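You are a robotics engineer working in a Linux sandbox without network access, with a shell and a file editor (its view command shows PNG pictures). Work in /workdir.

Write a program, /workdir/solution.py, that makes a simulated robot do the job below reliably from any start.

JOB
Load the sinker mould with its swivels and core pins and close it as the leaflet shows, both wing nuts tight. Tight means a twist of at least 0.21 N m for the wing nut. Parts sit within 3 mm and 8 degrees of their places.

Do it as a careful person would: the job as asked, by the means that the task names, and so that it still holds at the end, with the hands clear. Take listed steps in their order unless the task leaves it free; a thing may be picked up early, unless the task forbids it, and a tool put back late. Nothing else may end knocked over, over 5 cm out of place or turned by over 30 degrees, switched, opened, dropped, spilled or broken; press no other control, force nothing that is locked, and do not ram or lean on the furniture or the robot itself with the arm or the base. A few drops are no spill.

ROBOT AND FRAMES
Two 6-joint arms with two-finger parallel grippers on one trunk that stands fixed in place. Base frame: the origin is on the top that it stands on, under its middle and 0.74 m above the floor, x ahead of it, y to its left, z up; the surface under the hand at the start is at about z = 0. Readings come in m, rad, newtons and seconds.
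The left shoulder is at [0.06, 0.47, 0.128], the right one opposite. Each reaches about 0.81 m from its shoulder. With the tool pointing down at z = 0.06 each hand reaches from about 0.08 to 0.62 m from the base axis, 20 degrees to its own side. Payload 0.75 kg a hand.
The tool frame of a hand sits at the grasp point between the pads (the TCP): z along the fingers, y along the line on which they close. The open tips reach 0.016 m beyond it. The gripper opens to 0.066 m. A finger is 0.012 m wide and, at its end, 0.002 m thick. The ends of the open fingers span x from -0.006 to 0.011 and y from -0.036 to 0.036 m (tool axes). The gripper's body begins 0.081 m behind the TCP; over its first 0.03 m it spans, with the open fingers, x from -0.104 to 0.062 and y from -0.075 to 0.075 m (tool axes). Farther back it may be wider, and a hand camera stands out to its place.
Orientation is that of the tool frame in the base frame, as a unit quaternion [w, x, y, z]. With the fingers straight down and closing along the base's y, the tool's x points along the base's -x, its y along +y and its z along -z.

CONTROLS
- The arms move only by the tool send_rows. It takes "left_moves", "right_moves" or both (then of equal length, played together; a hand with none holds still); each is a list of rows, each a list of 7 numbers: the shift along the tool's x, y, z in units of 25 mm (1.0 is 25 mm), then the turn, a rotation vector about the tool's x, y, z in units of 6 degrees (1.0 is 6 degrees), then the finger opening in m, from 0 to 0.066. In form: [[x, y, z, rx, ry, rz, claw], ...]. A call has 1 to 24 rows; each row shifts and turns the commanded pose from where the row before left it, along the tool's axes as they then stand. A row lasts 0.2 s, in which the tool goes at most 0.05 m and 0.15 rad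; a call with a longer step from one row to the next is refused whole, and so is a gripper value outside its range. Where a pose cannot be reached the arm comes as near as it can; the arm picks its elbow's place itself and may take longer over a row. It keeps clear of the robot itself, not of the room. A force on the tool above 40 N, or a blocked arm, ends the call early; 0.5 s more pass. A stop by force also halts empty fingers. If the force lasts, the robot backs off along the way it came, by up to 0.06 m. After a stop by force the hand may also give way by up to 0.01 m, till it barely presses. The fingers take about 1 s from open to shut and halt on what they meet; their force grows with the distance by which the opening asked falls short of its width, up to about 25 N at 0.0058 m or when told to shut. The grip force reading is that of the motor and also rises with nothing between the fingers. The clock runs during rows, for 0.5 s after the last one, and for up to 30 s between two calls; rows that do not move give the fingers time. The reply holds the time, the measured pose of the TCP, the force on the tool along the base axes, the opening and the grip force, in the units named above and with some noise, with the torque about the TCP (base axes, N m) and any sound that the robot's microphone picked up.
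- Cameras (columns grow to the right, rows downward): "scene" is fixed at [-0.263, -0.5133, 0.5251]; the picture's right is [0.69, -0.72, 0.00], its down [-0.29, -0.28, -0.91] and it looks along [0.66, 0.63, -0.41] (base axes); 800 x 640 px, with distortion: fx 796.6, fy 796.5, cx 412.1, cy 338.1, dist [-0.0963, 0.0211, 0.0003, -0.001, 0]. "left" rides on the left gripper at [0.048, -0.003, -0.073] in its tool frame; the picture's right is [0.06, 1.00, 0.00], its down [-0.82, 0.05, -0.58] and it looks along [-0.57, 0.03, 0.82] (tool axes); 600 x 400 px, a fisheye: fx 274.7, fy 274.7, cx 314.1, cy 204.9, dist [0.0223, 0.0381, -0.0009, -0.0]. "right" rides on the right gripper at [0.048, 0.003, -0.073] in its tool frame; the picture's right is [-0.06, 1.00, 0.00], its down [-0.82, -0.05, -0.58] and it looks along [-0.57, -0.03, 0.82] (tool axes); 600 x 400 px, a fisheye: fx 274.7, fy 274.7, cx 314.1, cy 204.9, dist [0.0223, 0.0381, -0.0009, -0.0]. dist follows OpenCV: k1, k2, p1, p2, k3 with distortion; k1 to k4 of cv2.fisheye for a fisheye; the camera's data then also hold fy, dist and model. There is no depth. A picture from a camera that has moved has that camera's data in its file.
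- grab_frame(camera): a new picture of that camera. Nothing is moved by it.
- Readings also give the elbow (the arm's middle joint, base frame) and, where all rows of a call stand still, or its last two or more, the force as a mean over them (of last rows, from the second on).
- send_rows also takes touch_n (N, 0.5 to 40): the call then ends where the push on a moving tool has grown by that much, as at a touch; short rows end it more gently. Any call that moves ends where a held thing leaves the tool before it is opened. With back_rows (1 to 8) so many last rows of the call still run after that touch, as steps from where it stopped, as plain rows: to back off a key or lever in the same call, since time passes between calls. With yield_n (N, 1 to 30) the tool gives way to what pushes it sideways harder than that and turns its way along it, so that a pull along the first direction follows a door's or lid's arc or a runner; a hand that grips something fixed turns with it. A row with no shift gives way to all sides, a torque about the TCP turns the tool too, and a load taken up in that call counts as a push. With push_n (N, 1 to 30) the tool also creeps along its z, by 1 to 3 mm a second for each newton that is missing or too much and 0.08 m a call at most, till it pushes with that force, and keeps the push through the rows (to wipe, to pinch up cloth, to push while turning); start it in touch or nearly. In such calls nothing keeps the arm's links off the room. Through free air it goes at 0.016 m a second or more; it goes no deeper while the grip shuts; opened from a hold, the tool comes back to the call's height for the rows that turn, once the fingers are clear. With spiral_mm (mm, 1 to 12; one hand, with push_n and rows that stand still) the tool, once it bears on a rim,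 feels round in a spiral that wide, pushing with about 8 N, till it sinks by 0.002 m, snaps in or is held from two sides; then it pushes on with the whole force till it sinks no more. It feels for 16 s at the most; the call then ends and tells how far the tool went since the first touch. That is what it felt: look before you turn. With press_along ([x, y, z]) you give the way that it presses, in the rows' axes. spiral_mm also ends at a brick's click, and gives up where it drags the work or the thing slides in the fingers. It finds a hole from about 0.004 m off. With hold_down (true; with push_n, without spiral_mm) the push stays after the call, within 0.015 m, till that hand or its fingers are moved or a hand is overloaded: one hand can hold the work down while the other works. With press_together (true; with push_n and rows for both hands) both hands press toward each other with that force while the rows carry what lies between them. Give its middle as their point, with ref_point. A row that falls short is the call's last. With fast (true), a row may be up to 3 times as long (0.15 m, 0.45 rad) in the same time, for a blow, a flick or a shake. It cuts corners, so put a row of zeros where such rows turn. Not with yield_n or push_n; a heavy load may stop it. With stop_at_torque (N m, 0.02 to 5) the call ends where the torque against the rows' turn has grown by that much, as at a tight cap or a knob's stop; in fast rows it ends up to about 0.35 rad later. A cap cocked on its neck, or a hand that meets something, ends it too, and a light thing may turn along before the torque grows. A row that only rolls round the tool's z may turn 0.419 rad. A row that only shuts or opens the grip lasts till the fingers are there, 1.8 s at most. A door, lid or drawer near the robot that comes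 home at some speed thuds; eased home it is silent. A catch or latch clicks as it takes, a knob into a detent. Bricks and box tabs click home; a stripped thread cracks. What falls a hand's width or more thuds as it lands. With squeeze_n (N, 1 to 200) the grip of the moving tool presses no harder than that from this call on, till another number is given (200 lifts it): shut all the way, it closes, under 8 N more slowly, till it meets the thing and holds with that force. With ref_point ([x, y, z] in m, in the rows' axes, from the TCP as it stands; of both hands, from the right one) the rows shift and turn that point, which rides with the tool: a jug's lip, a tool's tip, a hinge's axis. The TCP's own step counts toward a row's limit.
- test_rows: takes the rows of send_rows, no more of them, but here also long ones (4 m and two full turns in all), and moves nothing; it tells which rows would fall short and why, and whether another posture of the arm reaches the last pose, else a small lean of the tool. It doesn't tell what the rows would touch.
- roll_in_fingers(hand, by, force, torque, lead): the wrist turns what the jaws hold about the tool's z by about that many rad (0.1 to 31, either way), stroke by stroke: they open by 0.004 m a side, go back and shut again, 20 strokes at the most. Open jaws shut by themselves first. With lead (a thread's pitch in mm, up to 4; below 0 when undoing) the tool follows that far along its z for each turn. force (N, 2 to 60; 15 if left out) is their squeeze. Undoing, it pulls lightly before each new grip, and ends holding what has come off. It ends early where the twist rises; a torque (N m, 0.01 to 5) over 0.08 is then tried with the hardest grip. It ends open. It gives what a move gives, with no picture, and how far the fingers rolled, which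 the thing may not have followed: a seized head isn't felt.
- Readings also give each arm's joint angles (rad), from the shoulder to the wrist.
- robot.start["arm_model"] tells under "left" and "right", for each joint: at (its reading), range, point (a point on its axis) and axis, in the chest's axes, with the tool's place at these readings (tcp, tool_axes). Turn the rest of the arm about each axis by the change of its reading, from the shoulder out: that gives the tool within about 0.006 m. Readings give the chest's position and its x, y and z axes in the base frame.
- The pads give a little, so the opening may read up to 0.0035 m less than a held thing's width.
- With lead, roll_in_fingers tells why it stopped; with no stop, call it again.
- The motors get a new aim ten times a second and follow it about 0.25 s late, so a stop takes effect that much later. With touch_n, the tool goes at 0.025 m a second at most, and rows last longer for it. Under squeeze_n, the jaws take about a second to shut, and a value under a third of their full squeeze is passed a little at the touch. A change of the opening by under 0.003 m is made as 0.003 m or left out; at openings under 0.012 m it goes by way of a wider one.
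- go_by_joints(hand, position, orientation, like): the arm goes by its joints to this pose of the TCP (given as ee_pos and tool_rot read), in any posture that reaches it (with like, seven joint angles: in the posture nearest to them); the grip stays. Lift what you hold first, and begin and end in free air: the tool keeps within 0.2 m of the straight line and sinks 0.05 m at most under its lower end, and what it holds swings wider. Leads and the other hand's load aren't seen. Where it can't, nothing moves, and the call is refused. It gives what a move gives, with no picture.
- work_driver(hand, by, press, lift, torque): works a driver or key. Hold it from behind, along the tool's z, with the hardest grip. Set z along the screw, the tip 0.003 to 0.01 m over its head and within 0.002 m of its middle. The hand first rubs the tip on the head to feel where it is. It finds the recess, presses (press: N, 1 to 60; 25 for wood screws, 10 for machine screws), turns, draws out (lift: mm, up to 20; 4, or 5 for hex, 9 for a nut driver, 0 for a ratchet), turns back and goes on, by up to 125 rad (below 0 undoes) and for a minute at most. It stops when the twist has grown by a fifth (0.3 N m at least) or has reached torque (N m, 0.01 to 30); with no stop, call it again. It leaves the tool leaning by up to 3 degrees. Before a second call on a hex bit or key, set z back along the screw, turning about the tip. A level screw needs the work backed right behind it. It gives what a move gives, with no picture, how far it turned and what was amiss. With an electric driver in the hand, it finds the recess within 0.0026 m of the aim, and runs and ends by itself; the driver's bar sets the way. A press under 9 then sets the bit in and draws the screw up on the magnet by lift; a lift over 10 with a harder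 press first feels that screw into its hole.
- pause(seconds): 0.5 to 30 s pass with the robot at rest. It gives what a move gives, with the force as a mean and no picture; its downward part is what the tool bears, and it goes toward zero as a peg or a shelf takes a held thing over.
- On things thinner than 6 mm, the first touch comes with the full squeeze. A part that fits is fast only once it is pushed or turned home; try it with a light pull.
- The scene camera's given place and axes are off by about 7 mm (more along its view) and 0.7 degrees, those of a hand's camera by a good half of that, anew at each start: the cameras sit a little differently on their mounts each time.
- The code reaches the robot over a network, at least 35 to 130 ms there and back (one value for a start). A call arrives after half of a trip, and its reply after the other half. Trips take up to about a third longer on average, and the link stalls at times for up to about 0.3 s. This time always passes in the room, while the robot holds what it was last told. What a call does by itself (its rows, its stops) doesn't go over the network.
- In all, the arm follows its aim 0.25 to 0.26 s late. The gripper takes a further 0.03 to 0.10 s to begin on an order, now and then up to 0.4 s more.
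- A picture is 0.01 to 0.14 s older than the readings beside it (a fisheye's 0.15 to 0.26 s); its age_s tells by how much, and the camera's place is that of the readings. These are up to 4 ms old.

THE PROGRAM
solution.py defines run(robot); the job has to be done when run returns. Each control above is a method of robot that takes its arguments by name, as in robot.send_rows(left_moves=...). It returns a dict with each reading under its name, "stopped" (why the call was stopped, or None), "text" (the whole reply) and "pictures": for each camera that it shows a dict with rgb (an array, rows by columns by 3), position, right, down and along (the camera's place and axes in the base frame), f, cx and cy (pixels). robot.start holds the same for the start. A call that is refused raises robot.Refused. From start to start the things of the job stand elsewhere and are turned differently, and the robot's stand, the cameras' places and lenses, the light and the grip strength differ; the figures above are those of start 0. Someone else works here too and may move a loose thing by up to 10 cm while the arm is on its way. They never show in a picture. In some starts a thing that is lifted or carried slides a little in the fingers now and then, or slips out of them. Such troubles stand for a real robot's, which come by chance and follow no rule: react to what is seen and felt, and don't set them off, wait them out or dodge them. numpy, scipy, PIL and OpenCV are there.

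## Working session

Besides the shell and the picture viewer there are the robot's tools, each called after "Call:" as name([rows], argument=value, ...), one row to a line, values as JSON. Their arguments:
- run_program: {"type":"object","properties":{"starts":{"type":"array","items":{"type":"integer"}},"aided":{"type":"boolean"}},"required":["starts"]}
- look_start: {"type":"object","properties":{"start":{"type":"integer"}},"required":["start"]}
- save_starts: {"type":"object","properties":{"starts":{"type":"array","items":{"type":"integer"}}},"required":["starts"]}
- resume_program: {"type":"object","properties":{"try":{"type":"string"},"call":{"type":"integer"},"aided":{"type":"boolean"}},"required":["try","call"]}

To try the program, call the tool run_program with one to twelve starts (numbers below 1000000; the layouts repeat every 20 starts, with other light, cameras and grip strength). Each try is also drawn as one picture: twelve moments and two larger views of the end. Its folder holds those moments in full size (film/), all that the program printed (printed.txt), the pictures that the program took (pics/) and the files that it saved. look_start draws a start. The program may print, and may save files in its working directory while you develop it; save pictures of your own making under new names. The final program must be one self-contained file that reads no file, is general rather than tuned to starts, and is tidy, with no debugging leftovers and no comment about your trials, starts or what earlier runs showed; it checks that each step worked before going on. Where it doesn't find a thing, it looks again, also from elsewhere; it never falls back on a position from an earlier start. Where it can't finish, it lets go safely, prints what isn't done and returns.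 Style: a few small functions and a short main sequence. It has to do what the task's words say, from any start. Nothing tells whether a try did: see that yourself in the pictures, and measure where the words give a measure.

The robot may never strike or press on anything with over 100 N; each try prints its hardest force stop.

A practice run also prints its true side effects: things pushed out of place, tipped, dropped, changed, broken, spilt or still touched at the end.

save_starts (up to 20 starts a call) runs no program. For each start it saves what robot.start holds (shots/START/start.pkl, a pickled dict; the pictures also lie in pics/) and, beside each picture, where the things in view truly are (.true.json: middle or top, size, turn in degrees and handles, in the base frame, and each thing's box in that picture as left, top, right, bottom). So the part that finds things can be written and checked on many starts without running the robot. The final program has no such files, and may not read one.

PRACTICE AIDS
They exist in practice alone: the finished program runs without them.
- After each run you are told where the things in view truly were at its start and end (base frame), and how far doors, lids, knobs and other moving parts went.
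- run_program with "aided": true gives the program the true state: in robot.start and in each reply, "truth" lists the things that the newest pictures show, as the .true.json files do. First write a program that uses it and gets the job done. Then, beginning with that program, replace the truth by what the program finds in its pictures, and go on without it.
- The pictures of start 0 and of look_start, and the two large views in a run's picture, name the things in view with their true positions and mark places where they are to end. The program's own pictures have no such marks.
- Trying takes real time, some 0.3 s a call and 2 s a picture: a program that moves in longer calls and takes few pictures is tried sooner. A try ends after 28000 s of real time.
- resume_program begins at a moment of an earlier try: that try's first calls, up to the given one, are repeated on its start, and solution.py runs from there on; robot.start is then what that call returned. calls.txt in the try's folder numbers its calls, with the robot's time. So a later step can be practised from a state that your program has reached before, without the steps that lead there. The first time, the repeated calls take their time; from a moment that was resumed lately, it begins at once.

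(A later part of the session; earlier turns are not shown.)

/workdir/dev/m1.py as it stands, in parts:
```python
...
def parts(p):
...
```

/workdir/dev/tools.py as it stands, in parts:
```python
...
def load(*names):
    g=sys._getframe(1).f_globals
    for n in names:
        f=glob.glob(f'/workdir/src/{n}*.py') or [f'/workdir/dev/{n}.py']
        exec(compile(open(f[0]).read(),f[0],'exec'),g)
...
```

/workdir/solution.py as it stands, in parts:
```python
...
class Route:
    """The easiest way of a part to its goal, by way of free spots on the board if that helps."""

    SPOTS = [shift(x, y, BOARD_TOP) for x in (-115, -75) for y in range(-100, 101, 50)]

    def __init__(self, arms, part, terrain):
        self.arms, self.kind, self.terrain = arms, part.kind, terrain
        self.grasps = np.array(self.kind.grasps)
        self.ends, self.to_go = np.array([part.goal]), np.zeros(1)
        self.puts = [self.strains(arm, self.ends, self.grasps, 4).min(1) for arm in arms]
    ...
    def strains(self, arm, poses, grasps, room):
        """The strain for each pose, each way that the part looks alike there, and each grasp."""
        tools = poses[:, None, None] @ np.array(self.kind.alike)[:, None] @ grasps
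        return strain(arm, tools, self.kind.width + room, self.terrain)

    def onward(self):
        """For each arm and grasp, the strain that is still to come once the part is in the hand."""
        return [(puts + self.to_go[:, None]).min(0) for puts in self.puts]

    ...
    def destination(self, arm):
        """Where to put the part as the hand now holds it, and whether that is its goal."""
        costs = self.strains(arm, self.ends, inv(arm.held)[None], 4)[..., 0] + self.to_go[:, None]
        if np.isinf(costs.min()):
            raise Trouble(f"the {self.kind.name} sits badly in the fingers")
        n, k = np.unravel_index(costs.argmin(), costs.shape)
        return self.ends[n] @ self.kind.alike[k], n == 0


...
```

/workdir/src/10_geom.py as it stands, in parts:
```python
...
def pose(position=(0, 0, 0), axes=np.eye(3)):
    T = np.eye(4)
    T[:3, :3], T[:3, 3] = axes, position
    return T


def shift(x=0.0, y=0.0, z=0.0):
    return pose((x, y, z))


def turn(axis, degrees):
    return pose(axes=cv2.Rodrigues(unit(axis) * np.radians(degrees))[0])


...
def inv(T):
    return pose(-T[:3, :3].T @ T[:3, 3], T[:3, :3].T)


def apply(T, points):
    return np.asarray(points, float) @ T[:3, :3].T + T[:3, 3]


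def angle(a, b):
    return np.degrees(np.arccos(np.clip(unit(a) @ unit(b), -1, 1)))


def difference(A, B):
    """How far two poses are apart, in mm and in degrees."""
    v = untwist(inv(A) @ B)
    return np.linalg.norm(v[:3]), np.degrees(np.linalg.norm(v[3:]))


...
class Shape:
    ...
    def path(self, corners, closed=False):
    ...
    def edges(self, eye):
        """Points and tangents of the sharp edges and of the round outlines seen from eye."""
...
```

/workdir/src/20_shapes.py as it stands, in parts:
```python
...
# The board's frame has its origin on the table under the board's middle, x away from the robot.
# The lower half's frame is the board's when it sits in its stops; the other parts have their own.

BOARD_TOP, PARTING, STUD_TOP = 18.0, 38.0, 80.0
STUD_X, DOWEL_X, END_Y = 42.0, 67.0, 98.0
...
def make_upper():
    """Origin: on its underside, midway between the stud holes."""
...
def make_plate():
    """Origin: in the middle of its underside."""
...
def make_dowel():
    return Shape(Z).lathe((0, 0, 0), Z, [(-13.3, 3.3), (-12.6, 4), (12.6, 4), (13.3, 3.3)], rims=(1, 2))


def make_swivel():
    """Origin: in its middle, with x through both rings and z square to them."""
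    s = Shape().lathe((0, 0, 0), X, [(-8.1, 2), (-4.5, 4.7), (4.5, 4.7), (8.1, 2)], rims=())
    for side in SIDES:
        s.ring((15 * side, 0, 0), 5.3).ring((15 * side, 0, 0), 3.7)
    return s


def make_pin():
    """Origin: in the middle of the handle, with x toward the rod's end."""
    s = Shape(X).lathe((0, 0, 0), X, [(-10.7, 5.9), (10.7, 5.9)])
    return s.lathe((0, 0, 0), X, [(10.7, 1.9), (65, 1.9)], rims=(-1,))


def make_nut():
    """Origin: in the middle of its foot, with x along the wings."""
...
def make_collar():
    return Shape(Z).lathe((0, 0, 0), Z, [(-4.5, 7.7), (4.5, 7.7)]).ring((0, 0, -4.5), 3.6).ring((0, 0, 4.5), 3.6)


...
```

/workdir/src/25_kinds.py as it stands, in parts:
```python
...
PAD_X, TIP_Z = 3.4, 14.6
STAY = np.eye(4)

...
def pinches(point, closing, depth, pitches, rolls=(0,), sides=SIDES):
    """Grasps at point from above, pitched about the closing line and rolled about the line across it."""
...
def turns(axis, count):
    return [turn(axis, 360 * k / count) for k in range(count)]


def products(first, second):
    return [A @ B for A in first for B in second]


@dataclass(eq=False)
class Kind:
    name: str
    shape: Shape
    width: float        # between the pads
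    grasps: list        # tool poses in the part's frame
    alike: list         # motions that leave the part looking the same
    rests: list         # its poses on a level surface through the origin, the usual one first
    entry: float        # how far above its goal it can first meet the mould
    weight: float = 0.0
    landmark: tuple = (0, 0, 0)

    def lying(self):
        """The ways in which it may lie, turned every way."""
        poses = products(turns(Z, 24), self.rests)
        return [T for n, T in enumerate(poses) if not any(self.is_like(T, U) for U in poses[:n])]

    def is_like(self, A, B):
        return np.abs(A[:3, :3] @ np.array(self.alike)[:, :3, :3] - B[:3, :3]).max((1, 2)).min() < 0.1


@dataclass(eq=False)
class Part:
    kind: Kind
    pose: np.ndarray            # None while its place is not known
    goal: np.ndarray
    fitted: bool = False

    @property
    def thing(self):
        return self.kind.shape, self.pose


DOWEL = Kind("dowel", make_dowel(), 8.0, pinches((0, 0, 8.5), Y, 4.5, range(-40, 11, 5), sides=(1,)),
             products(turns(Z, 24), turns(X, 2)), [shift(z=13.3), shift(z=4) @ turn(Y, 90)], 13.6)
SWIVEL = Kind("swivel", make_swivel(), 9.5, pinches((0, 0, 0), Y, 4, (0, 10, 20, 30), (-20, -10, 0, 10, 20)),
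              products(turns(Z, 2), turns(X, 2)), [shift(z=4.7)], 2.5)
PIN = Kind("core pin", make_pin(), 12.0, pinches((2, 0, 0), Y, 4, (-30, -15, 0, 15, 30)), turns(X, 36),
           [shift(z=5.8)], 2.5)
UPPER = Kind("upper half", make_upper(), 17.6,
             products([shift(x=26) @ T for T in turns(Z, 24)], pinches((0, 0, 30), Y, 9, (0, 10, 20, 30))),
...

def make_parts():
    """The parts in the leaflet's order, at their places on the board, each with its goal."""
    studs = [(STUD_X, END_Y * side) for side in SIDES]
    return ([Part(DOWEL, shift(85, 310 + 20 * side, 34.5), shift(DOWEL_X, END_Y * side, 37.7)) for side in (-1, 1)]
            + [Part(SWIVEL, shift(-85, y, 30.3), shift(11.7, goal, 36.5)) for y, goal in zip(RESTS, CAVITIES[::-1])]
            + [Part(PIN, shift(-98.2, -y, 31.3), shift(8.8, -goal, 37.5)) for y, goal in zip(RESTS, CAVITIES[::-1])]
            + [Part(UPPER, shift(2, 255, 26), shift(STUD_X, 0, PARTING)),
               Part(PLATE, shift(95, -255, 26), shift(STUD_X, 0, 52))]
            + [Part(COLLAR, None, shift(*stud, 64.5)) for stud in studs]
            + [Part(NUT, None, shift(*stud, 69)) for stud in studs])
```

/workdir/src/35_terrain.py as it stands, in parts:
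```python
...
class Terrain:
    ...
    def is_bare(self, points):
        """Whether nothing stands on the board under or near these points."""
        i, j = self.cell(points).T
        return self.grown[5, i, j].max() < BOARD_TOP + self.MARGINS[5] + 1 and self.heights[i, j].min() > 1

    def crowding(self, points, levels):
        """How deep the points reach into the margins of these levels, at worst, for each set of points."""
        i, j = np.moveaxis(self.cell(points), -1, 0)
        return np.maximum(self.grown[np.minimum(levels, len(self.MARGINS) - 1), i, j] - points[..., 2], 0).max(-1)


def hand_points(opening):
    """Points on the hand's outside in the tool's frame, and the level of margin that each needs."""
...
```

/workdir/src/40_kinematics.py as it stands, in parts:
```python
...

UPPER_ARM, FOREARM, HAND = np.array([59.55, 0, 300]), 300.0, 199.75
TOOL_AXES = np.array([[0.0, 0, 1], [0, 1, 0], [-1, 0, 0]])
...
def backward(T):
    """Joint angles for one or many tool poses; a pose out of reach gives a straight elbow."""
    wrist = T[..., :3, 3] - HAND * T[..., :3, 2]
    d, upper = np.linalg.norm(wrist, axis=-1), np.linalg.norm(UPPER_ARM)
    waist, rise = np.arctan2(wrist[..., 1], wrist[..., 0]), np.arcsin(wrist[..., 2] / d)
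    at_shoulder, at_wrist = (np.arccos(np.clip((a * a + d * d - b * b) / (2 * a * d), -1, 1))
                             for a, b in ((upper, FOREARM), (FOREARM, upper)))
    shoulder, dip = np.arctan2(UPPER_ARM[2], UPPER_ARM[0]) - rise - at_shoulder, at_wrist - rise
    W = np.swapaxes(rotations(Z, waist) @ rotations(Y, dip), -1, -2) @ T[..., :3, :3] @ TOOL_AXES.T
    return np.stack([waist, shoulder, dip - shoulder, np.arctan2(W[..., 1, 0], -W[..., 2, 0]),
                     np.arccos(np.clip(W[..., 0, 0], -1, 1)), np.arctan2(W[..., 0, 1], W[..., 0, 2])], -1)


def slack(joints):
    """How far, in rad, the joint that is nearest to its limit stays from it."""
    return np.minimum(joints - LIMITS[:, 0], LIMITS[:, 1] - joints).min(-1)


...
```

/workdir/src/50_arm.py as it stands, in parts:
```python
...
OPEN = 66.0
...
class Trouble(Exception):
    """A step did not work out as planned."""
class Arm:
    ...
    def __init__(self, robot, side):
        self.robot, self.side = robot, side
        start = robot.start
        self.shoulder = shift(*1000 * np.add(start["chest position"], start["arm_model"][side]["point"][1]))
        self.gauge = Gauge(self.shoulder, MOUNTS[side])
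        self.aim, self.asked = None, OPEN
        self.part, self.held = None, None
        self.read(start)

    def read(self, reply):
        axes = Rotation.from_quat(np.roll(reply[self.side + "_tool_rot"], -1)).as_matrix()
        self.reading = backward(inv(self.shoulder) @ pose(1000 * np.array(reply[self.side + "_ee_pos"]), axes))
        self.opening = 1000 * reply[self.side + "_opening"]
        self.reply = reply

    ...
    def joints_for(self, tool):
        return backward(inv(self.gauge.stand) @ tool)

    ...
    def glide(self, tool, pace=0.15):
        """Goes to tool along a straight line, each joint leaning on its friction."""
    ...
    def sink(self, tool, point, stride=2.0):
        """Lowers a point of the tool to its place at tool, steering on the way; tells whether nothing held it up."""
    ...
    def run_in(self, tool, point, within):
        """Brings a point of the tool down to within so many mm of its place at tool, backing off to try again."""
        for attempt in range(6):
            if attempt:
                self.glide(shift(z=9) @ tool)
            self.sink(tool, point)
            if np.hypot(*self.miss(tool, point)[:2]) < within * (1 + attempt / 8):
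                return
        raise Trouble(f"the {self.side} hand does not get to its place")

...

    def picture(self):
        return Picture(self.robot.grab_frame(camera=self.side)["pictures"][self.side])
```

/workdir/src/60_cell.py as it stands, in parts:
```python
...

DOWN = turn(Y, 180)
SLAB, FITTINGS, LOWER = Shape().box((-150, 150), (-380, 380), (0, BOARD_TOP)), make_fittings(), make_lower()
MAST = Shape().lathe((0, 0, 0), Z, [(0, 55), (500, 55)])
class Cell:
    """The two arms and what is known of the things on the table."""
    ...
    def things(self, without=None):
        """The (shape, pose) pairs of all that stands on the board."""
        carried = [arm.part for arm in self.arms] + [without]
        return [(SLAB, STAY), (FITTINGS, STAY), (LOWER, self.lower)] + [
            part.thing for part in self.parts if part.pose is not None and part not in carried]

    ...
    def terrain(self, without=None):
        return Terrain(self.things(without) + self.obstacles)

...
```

View /tmp/a.png

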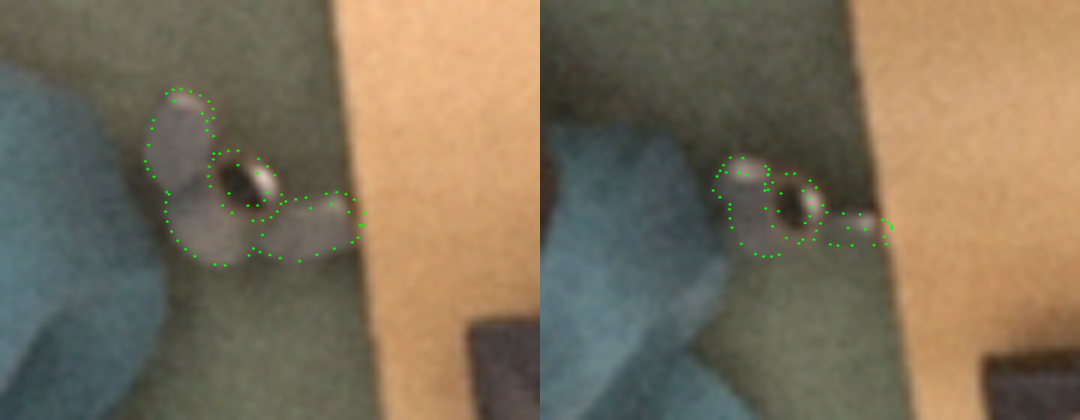

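```bash
cd /workdir && python3 - <<'EOF'
import re
def sub(p,a,b):
    s=open(p).read(); assert a in s,(p,a); open(p,'w').write(s.replace(a,b))
# kinds
s=open('src/25_kinds.py').read()
i=s.index('@dataclass(eq=False)\nclass Kind'); j=s.index('def make_parts')
s=s[:i]+'''@dataclass(eq=False)
class Kind:
    name: str
    shape: Shape
    width: float                # between the pads
    grasps: list                # tool poses in the part's frame
    alike: list                 # motions that leave the part looking the same
    rests: list                 # its poses on a level surface through the origin, the usual one first
    entry: float                # how far above its goal it can first meet the mould
    landmark: tuple = (0, 0, 0)
    weight: float = 0.0
    lean: float = 90.0          # how far the hand may lean at the goal
    setdowns: list = None       # pairs of a pose to let go of it in and the rest that it then takes

    def lying(self):
        """The ways in which it may lie, turned every way."""
        poses = products(turns(Z, 24), self.rests)
        return [T for n, T in enumerate(poses) if all(self.mismatch(T, U)[1] > 6 for U in poses[:n])]

    def mismatch(self, A, B):
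        """How far two of its poses are apart, in mm and in degrees."""
        cosine = (np.einsum("ij,nji", B[:3, :3].T @ A[:3, :3], np.array(self.alike)[:, :3, :3]).max() - 1) / 2
        if self.shape.axis.any():
            cosine = abs(A[:3, :3] @ self.shape.axis @ B[:3, :3] @ self.shape.axis) if self.shape.axis[2] else A[:3, 0] @ B[:3, 0]
        return np.linalg.norm(A[:3, 3] - B[:3, 3]), np.degrees(np.arccos(np.clip(cosine, -1, 1)))


@dataclass(eq=False)
class Part:
    kind: Kind
    pose: np.ndarray            # None while its place is not known
    goal: np.ndarray
    fitted: bool = False
    last_seen: np.ndarray = None


def make_nut_kind():
    """A nut is held by its wing tips: from straight above and on the wrist's axis to screw it on, aslant to right it."""
    rests = [STAY, shift(z=9.6) @ turn(X, 118), shift(z=6.7) @ turn(X, 98)]
    tipped = [(shift(y=-6.7) @ turn(X, a) @ shift(y=6.7), STAY) for a in (12, 22)]
    grasps = ([G @ shift(PAD_X) for G in pinches((0, 0, 13.3), X, 9.5, [0])]
              + pinches((0, 0, 13.3), X, 3, range(12, 181, 6)))
    setdowns = [(T @ A, T @ B) for T in turns(Z, 12) for A, B in list(zip(rests, rests)) + tipped]
    return Kind("wing nut", make_nut(), 30.6, grasps, turns(Z, 2), rests, STUD_TOP - NUT_SEAT, (0, 0, 7),
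                lean=6, setdowns=setdowns)


DOWEL = Kind("dowel", make_dowel(), 8.0, pinches((0, 0, 8.5), Y, 4.5, range(-55, 56, 5), sides=(1,)),
             products(turns(Z, 24), turns(X, 2)), [shift(z=13.3), shift(z=4) @ turn(Y, 90)], 13.6)
SWIVEL = Kind("swivel", make_swivel(), 9.5, pinches((0, 0, 0), Y, 4, (0, 10, 20, 30), (-20, -10, 0, 10, 20)),
              products(turns(Z, 2), turns(X, 2)), [shift(z=4.7)], 2.5)
PIN = Kind("core pin", make_pin(), 12.0, pinches((2, 0, 0), Y, 4, (-30, -15, 0, 15, 30)), turns(X, 36),
           [shift(z=5.9)], 2.5)
UPPER = Kind("upper half", make_upper(), 18.5,
             products([shift(x=26) @ turn(Z, a) for a in range(-24, 25, 12)],
                      pinches((0, 0, 30), Y, 9, range(-24, 25, 6), sides=(1,))),
             [STAY], [STAY], STUD_TOP - PARTING, (26, 0, 30), weight=4.0)
PLATE = Kind("sprue plate", make_plate(), 26.0,
             [G for y in (9, 12, 15, 20) for pitch in range(-40, 41, 10)
              for G in pinches((0, y, 4.5 + abs(pitch) / 20), X, 3.2, [pitch])],
             turns(Z, 2), [STAY], STUD_TOP - PLATE_SEAT, (0, 14, 8), weight=1.5)
COLLAR = Kind("collar", make_collar(), 15.6, pinches((0, 0, 0.8), Y, 3.5, range(0, 51, 10)),
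              products(turns(Z, 24), turns(X, 2)), [shift(z=4.5), shift(z=7.7) @ turn(Y, 90)], STUD_TOP - COLLAR_SEAT)
NUT = make_nut_kind()


'''+s[j:]
s=s.replace("shift(STUD_X, 0, 52)","shift(STUD_X, 0, PLATE_SEAT)").replace("shift(*stud, 64.5)","shift(*stud, COLLAR_SEAT + 4.5)").replace("shift(*stud, 69)","shift(*stud, NUT_SEAT)")
s=s.replace("shift(8.8, -goal","shift(9.0, -goal")
open('src/25_kinds.py','w').write(s)
sub('src/20_shapes.py',"BOARD_TOP, PARTING, STUD_TOP = 18.0, 38.0, 80.0","BOARD_TOP, PARTING, PLATE_SEAT, COLLAR_SEAT, NUT_SEAT, STUD_TOP = 18.0, 38.0, 52.0, 60.0, 69.0, 80.0")
sub('src/20_shapes.py',"# The lower half's frame is the board's when it sits in its stops; the other parts have their own.","# The lower half sits in its stops and shares that frame; the other parts have their own.")
# kinematics
sub('src/40_kinematics.py','''a pose out of reach gives a straight elbow."""''','''beyond reach they give the elbow just past its limit."""''')
sub('src/40_kinematics.py','''    at_shoulder, at_wrist =''','''    d = np.minimum(d, REACH)
    at_shoulder, at_wrist =''')
sub('src/40_kinematics.py',"UPPER_ARM, FOREARM, HAND = np.array([59.55, 0, 300]), 300.0, 199.75","UPPER_ARM, FOREARM, HAND, REACH = np.array([59.55, 0, 300]), 300.0, 199.75, 603.5")
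# arm
sub('src/50_arm.py','''            if attempt:
                self.glide(shift(z=9) @ tool)
            self.sink(tool, point)
''','''            if attempt:
                self.glide(shift(z=11) @ tool, 0.3)
            self.glide(shift(z=5.5) @ tool)
            self.sink(tool, point)
''')
sub('src/50_arm.py','''    def picture(self):''','''    def lift(self, height):
        self.glide(shift(z=height) @ self.tool)

    def picture(self):''')
sub('src/50_arm.py',"        self.part, self.held = None, None\n","        self.part, self.held, self.span = None, None, 0.0\n")
EOF
python3 -c "
import numpy as np
u=np.hypot(59.55,300); a=np.arctan2(300,59.55)
for q in (-1.18,-1.2,-1.22): print(q,np.sqrt(u*u+9e4+2*u*300*np.cos(a+q)))"
cat > src/55_route.py <<'EOF'


# ------------------------------------------------------------------ planning

def strain(arm, tools, opening, terrain):
    """How awkward each of these tool poses is; infinite where the arm cannot take it or rise from it."""
    shape, tools = tools.shape[:-2], tools.reshape(-1, 4, 4)
    cost, (local, levels) = np.full(len(tools), np.inf), hand_points(opening)
    downward = np.flatnonzero(tools[:, 2, 2] < -0.3)
    for some in np.array_split(downward, len(downward) // 2000 + 1) if len(downward) else []:
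        q = arm.joints_for(tools[some])
        room = np.minimum(slack(q), slack(arm.joints_for(shift(z=40) @ tools[some])))
        some, q, room = some[room > 0], q[room > 0], room[room > 0]
        points = local @ tools[some, :3, :3].transpose(0, 2, 1) + tools[some, None, :3, 3]
        free = terrain.crowding(points, levels) == 0
        some, q, room, points = some[free], q[free], room[free], points[free]
        near, fair = (terrain.crowding(points, levels + k) for k in (1, 2))
        tilt = np.arccos(np.minimum(-tools[some, 2, 2], 1))
        cost[some] = (0.6 * np.minimum(near, 2) + 0.1 * np.minimum(fair, 3) + 1.5 * tilt ** 2
                      + 6 * np.maximum(0.3 - room, 0) + 2 * np.maximum(-0.5 - q[:, 2], 0)
                      + 0.3 * q[:, 3] ** 2 + 0.03 * q[:, 5] ** 2)
    return cost.reshape(shape)


class Route:
    """The easiest way of a part to its goal, by way of free spots on the board if that helps."""

    SPOTS = [shift(x, y, BOARD_TOP) for x in (-115, -75) for y in range(-100, 101, 50)]

    def __init__(self, arms, part, terrain):
        self.arms, self.kind, self.terrain = arms, part.kind, terrain
        kind, outline = part.kind, np.vstack(part.kind.shape.skins)
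        stops = [(part.goal, part.goal)] + [
            (spot @ A, spot @ B) for spot in self.SPOTS for A, B in kind.setdowns or [kind.rests[:1] * 2]
            if terrain.is_bare(apply(spot @ B, outline))]
        self.ends, self.rests = np.array(stops).transpose(1, 0, 2, 3)
        self.to_go = np.r_[0, np.full(len(stops) - 1, np.inf)]
        self.falls = np.array([difference(*stop)[1] for stop in stops]) / 50
        takes = [self.strains(arm, self.rests, kind.grasps, 7).min(1) for arm in arms]
        self.puts = [self.put_strains(arm, kind.grasps).min(1) for arm in arms]
        for _ in range(4):
            onward = [(take + onward).min(1) for take, onward in zip(takes, self.onward())]
            self.to_go[1:] = (1 + self.falls + np.min(onward, axis=0))[1:]

    def strains(self, arm, poses, grasps, room):
        """The strain for each pose, each way that the part looks alike there, and each grasp."""
        tools = poses[:, None, None] @ np.array(self.kind.alike)[:, None] @ np.array(grasps)
        return strain(arm, tools, self.kind.width + room, self.terrain)

    def put_strains(self, arm, grasps):
        costs = self.strains(arm, self.ends, grasps, 4)
        costs[0, :, [angle(G[:3, 2], -Z) > self.kind.lean for G in grasps]] = np.inf
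        return costs

    def onward(self):
        """For each arm and grasp, the strain that is still to come once the part is in the hand."""
        return [(puts + self.to_go[:, None]).min(0) for puts in self.puts]

    def first_grasp(self, start):
        """The arm, the like pose, the grasp and its width to begin with from start."""
        costs = np.array([self.strains(arm, start[None], self.kind.grasps, 7)[0] + onward
                          for arm, onward in zip(self.arms, self.onward())])
        if np.isinf(costs.min()):
            return self.any_grasp(start)
        a, k, g = np.unravel_index(costs.argmin(), costs.shape)
        return self.arms[a], start @ self.kind.alike[k], self.kind.grasps[g], self.kind.width

    def any_grasp(self, start):
        """The like for a part that lies awkwardly: whatever grasp across its middle there is room for."""
        middle, options = apply(start, self.kind.landmark), []
        outline = apply(start, self.kind.shape.edges(apply(inv(start), 1e4 * Z))[0]) - middle
        for heading in turns(Z, 24):
            beside, along = (outline @ heading[:3, :2]).T
            low, high = np.percentile(along[np.abs(beside) < 6], (0, 100))
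            closing = heading[:3, 1]
            tools = pinches(middle + closing * (low + high) / 2, closing, 3, (-30, -15, 0, 15, 30), (-20, -10, 0, 10, 20), (1,))
            for arm in self.arms if high - low < OPEN - 12 else []:
                costs = strain(arm, np.array(tools), high - low + 5, self.terrain) + (high - low) / 4
                options.append((costs.min(), arm, inv(start) @ tools[costs.argmin()], high - low))
        cost, arm, grasp, width = min(options, key=lambda option: option[0])
        if np.isinf(cost):
            raise Trouble(f"the {self.kind.name} cannot be reached")
        return arm, start, grasp, width

    def destination(self, arm, to_goal=True):
        """Where to let go of the part as the hand now holds it, where it will then lie, and whether that is its goal."""
        costs = self.put_strains(arm, [inv(arm.held)])[..., 0] + np.minimum(self.to_go, 100)[:, None]
        costs[0] += 0 if to_goal else np.inf
        if np.isinf(costs.min()):
            raise Trouble(f"the {self.kind.name} sits badly in the fingers")
        n, k = np.unravel_index(costs.argmin(), costs.shape)
        return self.ends[n] @ self.kind.alike[k], self.rests[n] @ self.kind.alike[k], n == 0
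EOF
cat > dev/plantest.py <<'EOF'
import sys; sys.path.insert(0,'/workdir/dev')
from tools import *
load('10','20','25','30','35','40','45','50','55','60','65','70')
class R: pass
YB={0:110,18:110,5:60,17:-40,13:-90}
def fake(st):
    r=R(); r.start=pickle.load(open(f'/workdir/shots/{st%20}/start.pkl','rb')); c=Cell(r)
    for a in c.arms: a.gauge.stand=shift(-360,-YB.get(st%20,10))@a.shoulder
    return c
def desc(a,T): q=a.joints_for(T); return 'tilt %2d el %5.2f r %4.1f %4.1f %4.1f'%(angle(T[:3,2],-Z),q[2],q[3],q[4],q[5])
def chain(c,p):
    for k in range(5):
        t=time.time(); r=Route(c.arms,p,c.terrain(p))
        try: a,p.pose,g,w=r.first_grasp(p.pose); a.held=inv(g); end,rest,final=r.destination(a)
        except Trouble as e: print(e); break
        print('%-11s %-5s w%.0f'%(p.kind.name,a.side,w),desc(a,p.pose@g),'|',desc(a,end@g),final or (*end[:2,3].round().tolist(),round(angle(end[:3,2],Z))),'%.1fs'%(time.time()-t)); p.pose=rest
        if final: break
if __name__=='__main__':
  for st in map(int,sys.argv[1:]):
    c=fake(st); print('start',st)
    for p in c.parts[:10]: chain(c,p)
    for p,T in zip(c.parts[10:],(shift(28,-140,22.5),shift(3,-200,22.5),shift(40,-337,18)@turn(Z,30)@NUT.rests[1],pose((68.7,-401.5,5.1),Rotation.from_matrix(np.array([[-.67,-.68,.28],[.57,-.23,.79],[-.48,.69,.54]]).T).as_matrix()))): p.pose=T; chain(c,p)
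EOF
sed -i 's/part.thing for part in/(part.kind.shape, part.pose) for part in/' src/60_cell.py; python3 dev/plantest.py 1 13
```

```text
-1.18 602.9807034292825
-1.2 603.5397920117217
-1.22 604.0385328381828
start 1
dowel       left  w8 tilt  0 el  0.13 r  0.0  1.1  0.1 | tilt  0 el -0.36 r  0.0  1.3 -0.1 (-75.0, 0.0, 0) 1.6s
dowel       right w8 tilt  0 el -0.49 r  0.0  1.3  0.1 | tilt  0 el -0.49 r  0.0  1.4  0.8 True 1.5s
dowel       left  w8 tilt  5 el  0.11 r -0.0  1.2 -0.1 | tilt  5 el -0.48 r -0.1  1.4 -0.7 True 1.6s
swivel      left  w10 tilt  0 el  0.39 r  0.0  1.0 -0.9 | tilt  0 el -0.58 r  0.0  1.4 -1.0 True 0.2s
swivel      left  w10 tilt  0 el  0.53 r  0.0  0.9 -0.9 | tilt  0 el -0.41 r  0.0  1.3 -0.9 True 0.2s
swivel      left  w10 tilt  0 el  0.65 r  0.0  0.9 -0.8 | tilt  0 el -0.24 r  0.0  1.2  2.2 True 0.2s
core pin    right w12 tilt  0 el  0.35 r  0.0  1.0  1.0 | tilt 10 el -0.47 r  0.1  1.2  0.9 True 0.2s
core pin    right w12 tilt  0 el  0.50 r  0.0  0.9  0.9 | tilt  0 el -0.53 r  0.0  1.4  0.9 True 0.2s
core pin    right w12 tilt  0 el  0.65 r  0.0  0.9 -2.3 | tilt  0 el -0.34 r  0.0  1.3 -2.2 True 0.2s
upper half  left  w18 tilt 18 el  0.53 r  0.1  0.7 -0.2 | tilt 18 el -0.54 r  0.2  1.1 -0.6 True 0.1s
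sprue plate right w26 tilt 10 el -0.17 r -0.1  1.3 -0.9 | tilt 10 el -0.58 r  0.1  1.3  2.4 True 0.2s
collar      right w16 tilt  0 el -0.07 r  0.0  1.1  2.4 | tilt  0 el -0.46 r  0.0  1.3  0.1 (-75.0, 0.0, 0) 0.7s
collar      left  w16 tilt  0 el -0.34 r  0.0  1.3 -0.1 | tilt  0 el -0.31 r  0.0  1.3  0.8 True 0.8s
collar      right w16 tilt  0 el  0.19 r  0.0  1.0 -0.0 | tilt  0 el -0.41 r  0.0  1.4 -0.7 True 0.7s
wing nut    right w31 tilt  4 el  0.38 r  0.1  1.0  1.3 | tilt 16 el  0.35 r -0.0  0.7  0.1 (-115.0, -100.0, 98) 5.0s
wing nut    right w31 tilt 26 el -0.42 r  0.0  1.7  0.1 | tilt 50 el -0.41 r -0.9  1.2  1.8 (-75.0, 50.0, 22) 5.3s
wing nut    left  w31 tilt  0 el -0.06 r  0.0  1.1 -1.1 | tilt  0 el -0.32 r  0.0  1.3  0.8 True 4.9s
the wing nut sits badly in the fingers
start 13
dowel       left  w8 tilt  0 el -0.12 r  0.0  1.2 -0.1 | tilt  0 el -0.26 r  0.0  1.2  0.1 (-115.0, 100.0, 0) 1.4s
dowel       right w8 tilt  5 el -0.50 r -0.0  1.4 -0.3 | tilt  5 el -0.16 r  0.1  1.3  0.6 True 1.4s
dowel       left  w8 tilt 20 el  0.34 r  0.0  0.6 -0.0 | tilt 20 el -0.61 r  0.3  1.2 -1.1 True 1.3s
swivel      right w10 tilt 10 el -0.63 r  0.1  1.2  1.1 | tilt 10 el -0.45 r -0.1  1.5 -2.2 True 0.2s
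swivel      left  w10 tilt  0 el  0.20 r  0.0  1.0 -1.0 | tilt  0 el -0.32 r  0.0  1.2 -1.1 (-75.0, 100.0, 0) 0.2s
swivel      right w10 tilt  0 el -0.45 r  0.0  1.3  1.1 | tilt  0 el -0.43 r  0.0  1.3  0.9 True 0.2s
swivel      left  w10 tilt 10 el  0.24 r  0.1  1.2 -1.0 | tilt 10 el -0.59 r -0.1  1.2  2.2 True 0.2s
core pin    right w12 tilt  0 el  0.66 r  0.0  0.9  0.8 | tilt  0 el -0.16 r  0.0  1.2  0.9 True 0.2s
core pin    right w12 tilt 10 el  0.68 r -0.1  1.0  0.9 | tilt  0 el -0.05 r  0.0  1.2  0.8 True 0.2s
core pin    right w12 tilt 20 el  0.74 r -0.3  1.1 -2.2 | tilt  0 el  0.08 r  0.0  1.1 -2.4 True 0.2s
upper half  left  w18 tilt 18 el  0.28 r  0.2  0.8 -0.5 | tilt 18 el -0.68 r  0.3  1.2 -0.9 (-115.0, 0.0, 0) 0.1s
upper half  right w18 tilt  6 el  0.15 r -0.1  1.0  0.7 | tilt  6 el -0.38 r -0.0  1.2  0.4 True 0.1s
sprue plate right w26 tilt 10 el  0.09 r -0.2  1.2 -1.1 | tilt 10 el -0.11 r  0.1  1.1  2.3 True 0.2s
collar      right w16 tilt 10 el  0.35 r  0.2  0.8 -0.8 | tilt 10 el -0.72 r  0.0  1.3 -0.1 True 0.7s
collar      right w16 tilt  0 el  0.45 r  0.0  0.9  0.0 | tilt  0 el -0.01 r  0.0  1.2  0.7 True 0.7s
wing nut    right w14 tilt  0 el  0.48 r -0.0  0.9 -0.4 | tilt  0 el  0.34 r  0.0  1.0  0.0 (-115.0, -50.0, 118) 5.0s
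wing nut    right w14 tilt  0 el  0.34 r  0.0  1.0  0.0 | tilt  0 el  0.34 r  0.0  1.0  0.0 (-115.0, -50.0, 118) 4.8s
wing nut    right w14 tilt  0 el  0.34 r  0.0  1.0  0.0 | tilt  0 el  0.34 r  0.0  1.0  0.0 (-115.0, -50.0, 118) 4.7s
wing nut    right w14 tilt  0 el  0.34 r  0.0  1.0  0.0 | tilt  0 el  0.34 r  0.0  1.0  0.0 (-115.0, -50.0, 118) 4.6s
wing nut    right w14 tilt  0 el  0.34 r  0.0  1.0  0.0 | tilt  0 el  0.34 r  0.0  1.0  0.0 (-115.0, -50.0, 118) 4.7s
the wing nut sits badly in the fingers
```

```bash
cd /workdir && python3 - <<'EOF'
def sub(p,a,b):
    s=open(p).read(); assert a in s,(p,a); open(p,'w').write(s.replace(a,b))
p='src/55_route.py'
sub(p,'''def strain(arm, tools, opening, terrain):
    """How awkward each of these tool poses is; infinite where the arm cannot take it or rise from it."""''','''def strain(arm, tools, opening, terrain, rise=15):
    """How awkward each of these tool poses is; infinite where the arm cannot come down to it from rise mm above."""''')
sub(p,'''        q = arm.joints_for(tools[some])
        room = np.minimum(slack(q), slack(arm.joints_for(shift(z=40) @ tools[some])))
''','''        q = arm.joints_for(shift(z=rise) @ tools[some])
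        room = np.minimum(slack(q), slack(arm.joints_for(tools[some])))
''')
sub(p,'''    def strains(self, arm, poses, grasps, room):''','''    def strains(self, arm, poses, grasps, room, rise=15):''')
sub(p,"self.kind.width + room, self.terrain)","self.kind.width + room, self.terrain, rise)")
sub(p,'''        costs = self.strains(arm, self.ends, grasps, 4)
        costs[0, :, [angle(G[:3, 2], -Z) > self.kind.lean for G in grasps]] = np.inf
        return costs
''','''        costs = self.strains(arm, self.ends, grasps, 4)
        costs[0] = self.strains(arm, self.ends[:1], grasps, 4, self.kind.entry + 10)[0]
        costs[0, :, [angle(G[:3, 2], -Z) > self.kind.lean for G in grasps]] = np.inf
        return costs
''')
s=open(p).read(); i=s.index('    def destination')
s=s[:i]+'''    def destination(self, arm, to_goal):
        """Where to let go of the part as the hand now holds it, where it will then lie, and whether that is its goal."""
        costs = self.put_strains(arm, [inv(arm.held)])[..., 0] + np.minimum(self.to_go, 100)[:, None]
        costs[0] += 0 if to_goal else np.inf
        if np.isinf(costs.min()):
            return (self.any_spot(arm),) * 2 + (False,)
        n, k = np.unravel_index(costs.argmin(), costs.shape)
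        return self.ends[n] @ self.kind.alike[k], self.rests[n] @ self.kind.alike[k], n == 0

    def any_spot(self, arm):
        """A pose just over the bare board for a part that the hand cannot turn to one of its rests."""
        outline = np.vstack(self.kind.shape.skins)
        lowest = max(apply(arm.held, outline)[:, 2].max(), TIP_Z + 2)
        tools = products(self.SPOTS, [T @ shift(z=lowest + 0.5) @ DOWN for T in turns(Z, 24)])
        costs = strain(arm, np.array(tools), arm.opening + 7, self.terrain)
        costs += [0 if self.terrain.is_bare(apply(tool @ arm.held, outline)) else 100 for tool in tools]
        return tools[costs.argmin()] @ arm.held
'''
open(p,'w').write(s)
p='src/25_kinds.py'
sub(p,'''    grasps = ([G @ shift(PAD_X) for G in pinches((0, 0, 13.3), X, 9.5, [0])]
              + pinches((0, 0, 13.3), X, 3, range(12, 181, 6)))''','''    grasps = ([G @ shift(PAD_X) for G in pinches((0, 0, 13.3), X, 9.5, (0, 4, 8))]
              + pinches((0, 0, 13.3), X, 3, range(18, 181, 6)))''')
sub(p,"lean=6,","lean=12,")
sub(p,'''        cosine = (np.einsum("ij,nji", B[:3, :3].T @ A[:3, :3], np.array(self.alike)[:, :3, :3]).max() - 1) / 2
        if self.shape.axis.any():
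            cosine = abs(A[:3, :3] @ self.shape.axis @ B[:3, :3] @ self.shape.axis) if self.shape.axis[2] else A[:3, 0] @ B[:3, 0]
        return np.linalg.norm(A[:3, 3] - B[:3, 3]), np.degrees(np.arccos(np.clip(cosine, -1, 1)))
''','''        turned, axis = (inv(B) @ A @ np.array(self.alike))[:, :3, :3], self.shape.axis
        cosines = turned @ axis @ axis if axis.any() else (np.trace(turned, axis1=1, axis2=2) - 1) / 2
        return np.linalg.norm(A[:3, 3] - B[:3, 3]), np.degrees(np.arccos(np.clip(cosines.max(), -1, 1)))
''')
sub('src/60_cell.py','DOWN = turn(Y, 180)\n','')
sub('src/25_kinds.py','STAY = np.eye(4)','STAY, DOWN = np.eye(4), turn(Y, 180)')
sub('dev/plantest.py','r.destination(a)','r.destination(a,True)')
sub('dev/plantest.py',"p.pose=rest","p.pose=rest if end is not rest else shift(*end[:2,3],18)@NUT.rests[1]")
EOF
python3 dev/plantest.py 13 0 | grep -v "core pin"
```

```text
start 13
dowel       left  w8 tilt  5 el -0.02 r  0.0  1.1 -0.1 | tilt  5 el -0.44 r -0.0  1.2  0.1 (-115.0, 50.0, 0) 1.4s
dowel       right w8 tilt 10 el -0.30 r  0.0  1.4  0.1 | tilt 10 el -0.27 r  0.1  1.4  0.3 True 1.5s
dowel       left  w8 tilt 20 el  0.34 r  0.0  0.6 -0.0 | tilt 20 el -0.61 r  0.3  1.2 -1.1 True 1.3s
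swivel      right w10 tilt 10 el -0.63 r  0.1  1.2  1.1 | tilt 10 el -0.45 r -0.1  1.5 -2.2 True 0.2s
swivel      left  w10 tilt 10 el  0.06 r  0.1  1.2 -1.1 | tilt 10 el -0.83 r -0.1  1.3  2.2 True 0.2s
swivel      left  w10 tilt 10 el  0.24 r  0.1  1.2 -1.0 | tilt 10 el -0.59 r -0.1  1.2  2.2 True 0.2s
upper half  left  w18 tilt 18 el  0.28 r  0.2  0.8 -0.5 | tilt 18 el -0.68 r  0.3  1.2 -0.9 (-115.0, 0.0, 0) 0.1s
upper half  right w18 tilt  6 el  0.15 r -0.1  1.0  0.7 | tilt  6 el -0.38 r -0.0  1.2  0.4 True 0.1s
sprue plate right w26 tilt 10 el  0.09 r -0.2  1.2 -1.1 | tilt 10 el -0.11 r  0.1  1.1  2.3 True 0.2s
collar      right w16 tilt 10 el  0.35 r  0.2  0.8 -0.8 | tilt 10 el -0.72 r  0.0  1.3 -0.1 True 0.7s
collar      right w16 tilt  0 el  0.45 r  0.0  0.9  0.0 | tilt  0 el -0.01 r  0.0  1.2  0.7 True 0.7s
wing nut    right w31 tilt  4 el  0.45 r  0.1  1.0  1.1 | tilt 16 el  0.53 r -0.0  0.6  0.0 (-115.0, -50.0, 98) 4.9s
wing nut    right w31 tilt 20 el -0.04 r  0.0  1.4  0.0 | tilt 56 el -0.30 r -0.9  1.6  2.2 (-75.0, 50.0, 22) 5.5s
wing nut    left  w31 tilt  8 el -0.47 r  0.1  1.2 -0.7 | tilt  8 el -0.72 r -0.1  1.4  0.7 True 5.1s
wing nut    right w14 tilt 10 el  0.29 r  0.1  1.1 -1.0 | tilt  0 el  0.07 r  0.0  1.1 -0.0 (-74.0, -6.0, 67) 5.3s
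wing nut    right w31 tilt  4 el  0.19 r  0.0  1.0 -0.6 | tilt 16 el  0.54 r -0.3  0.9 -1.3 (-115.0, -100.0, 98) 5.2s
wing nut    right w31 tilt 20 el  0.48 r  0.4  1.0  1.0 | tilt 56 el -0.10 r -0.6  1.8  2.5 (-115.0, -50.0, 22) 5.1s
wing nut    right w31 tilt  0 el  0.35 r  0.0  1.0 -1.0 | tilt  0 el -0.01 r  0.0  1.2 -0.9 True 5.2s
start 0
dowel       left  w8 tilt 20 el  0.57 r -0.1  0.6  0.1 | tilt 20 el -0.58 r  0.3  1.2 -1.1 True 1.4s
dowel       left  w8 tilt 10 el  0.13 r -0.0  1.3 -0.1 | tilt 10 el -0.20 r -0.1  1.4 -0.3 True 1.4s
swivel      left  w10 tilt  0 el  0.68 r  0.0  0.9 -0.7 | tilt  0 el -0.08 r  0.0  1.2 -0.8 True 0.2s
swivel      left  w10 tilt  0 el  0.78 r  0.0  0.9 -0.6 | tilt  0 el  0.03 r  0.0  1.1 -0.8 True 0.2s
swivel      left  w10 tilt  0 el  0.85 r  0.0  0.9 -0.4 | tilt  0 el  0.14 r  0.0  1.1  2.4 True 0.2s
upper half  left  w18 tilt  6 el  0.53 r -0.0  0.9  0.1 | tilt  6 el -0.29 r  0.0  1.2 -0.4 True 0.1s
sprue plate right w26 tilt 10 el -0.16 r  0.2  1.1 -1.0 | tilt 10 el -0.38 r  0.1  1.1 -0.4 (-115.0, -50.0, 0) 0.2s
sprue plate left  w26 tilt 10 el -0.27 r  0.1  1.4  0.4 | tilt 10 el -0.03 r -0.1  1.1 -2.2 True 0.3s
collar      right w16 tilt 10 el -0.35 r  0.1  1.1 -0.4 | tilt 10 el -0.22 r -0.0  1.0  0.1 (-75.0, -100.0, 0) 0.6s
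collar      left  w16 tilt  0 el -0.34 r  0.0  1.2 -0.1 | tilt  0 el  0.05 r  0.0  1.2 -0.6 True 0.7s
collar      right w16 tilt 10 el -0.40 r  0.0  1.4  0.1 | tilt 10 el -0.76 r  0.1  1.4  2.5 True 0.7s
wing nut    right w31 tilt  4 el  0.19 r  0.1  1.0 -1.6 | tilt 16 el -0.45 r  0.3  1.4  1.1 (-115.0, -100.0, 98) 5.1s
wing nut    left  w31 tilt 20 el -0.06 r  0.4  1.1  1.6 | tilt 56 el  0.01 r  0.6  1.7 -2.6 (-115.0, 50.0, 22) 5.2s
wing nut    left  w31 tilt  0 el  0.42 r  0.0  1.0  1.1 | tilt  0 el  0.05 r  0.0  1.2  0.9 True 5.2s
wing nut    right w14 tilt 10 el  0.16 r  0.2  1.1 -0.5 | tilt  0 el -0.45 r -0.0  1.3  0.1 (-74.0, -106.0, 67) 5.0s
wing nut    right w31 tilt  4 el -0.27 r  0.0  1.2 -0.5 | tilt 16 el -0.45 r  0.3  1.4  1.1 (-115.0, -100.0, 98) 4.9s
wing nut    left  w31 tilt 20 el -0.06 r  0.4  1.1  1.6 | tilt 56 el  0.01 r  0.6  1.7 -2.6 (-115.0, 50.0, 22) 4.9s
wing nut    left  w31 tilt  8 el  0.48 r -0.2  0.9  1.2 | tilt  8 el -0.69 r -0.1  1.4  0.7 True 5.3s
```

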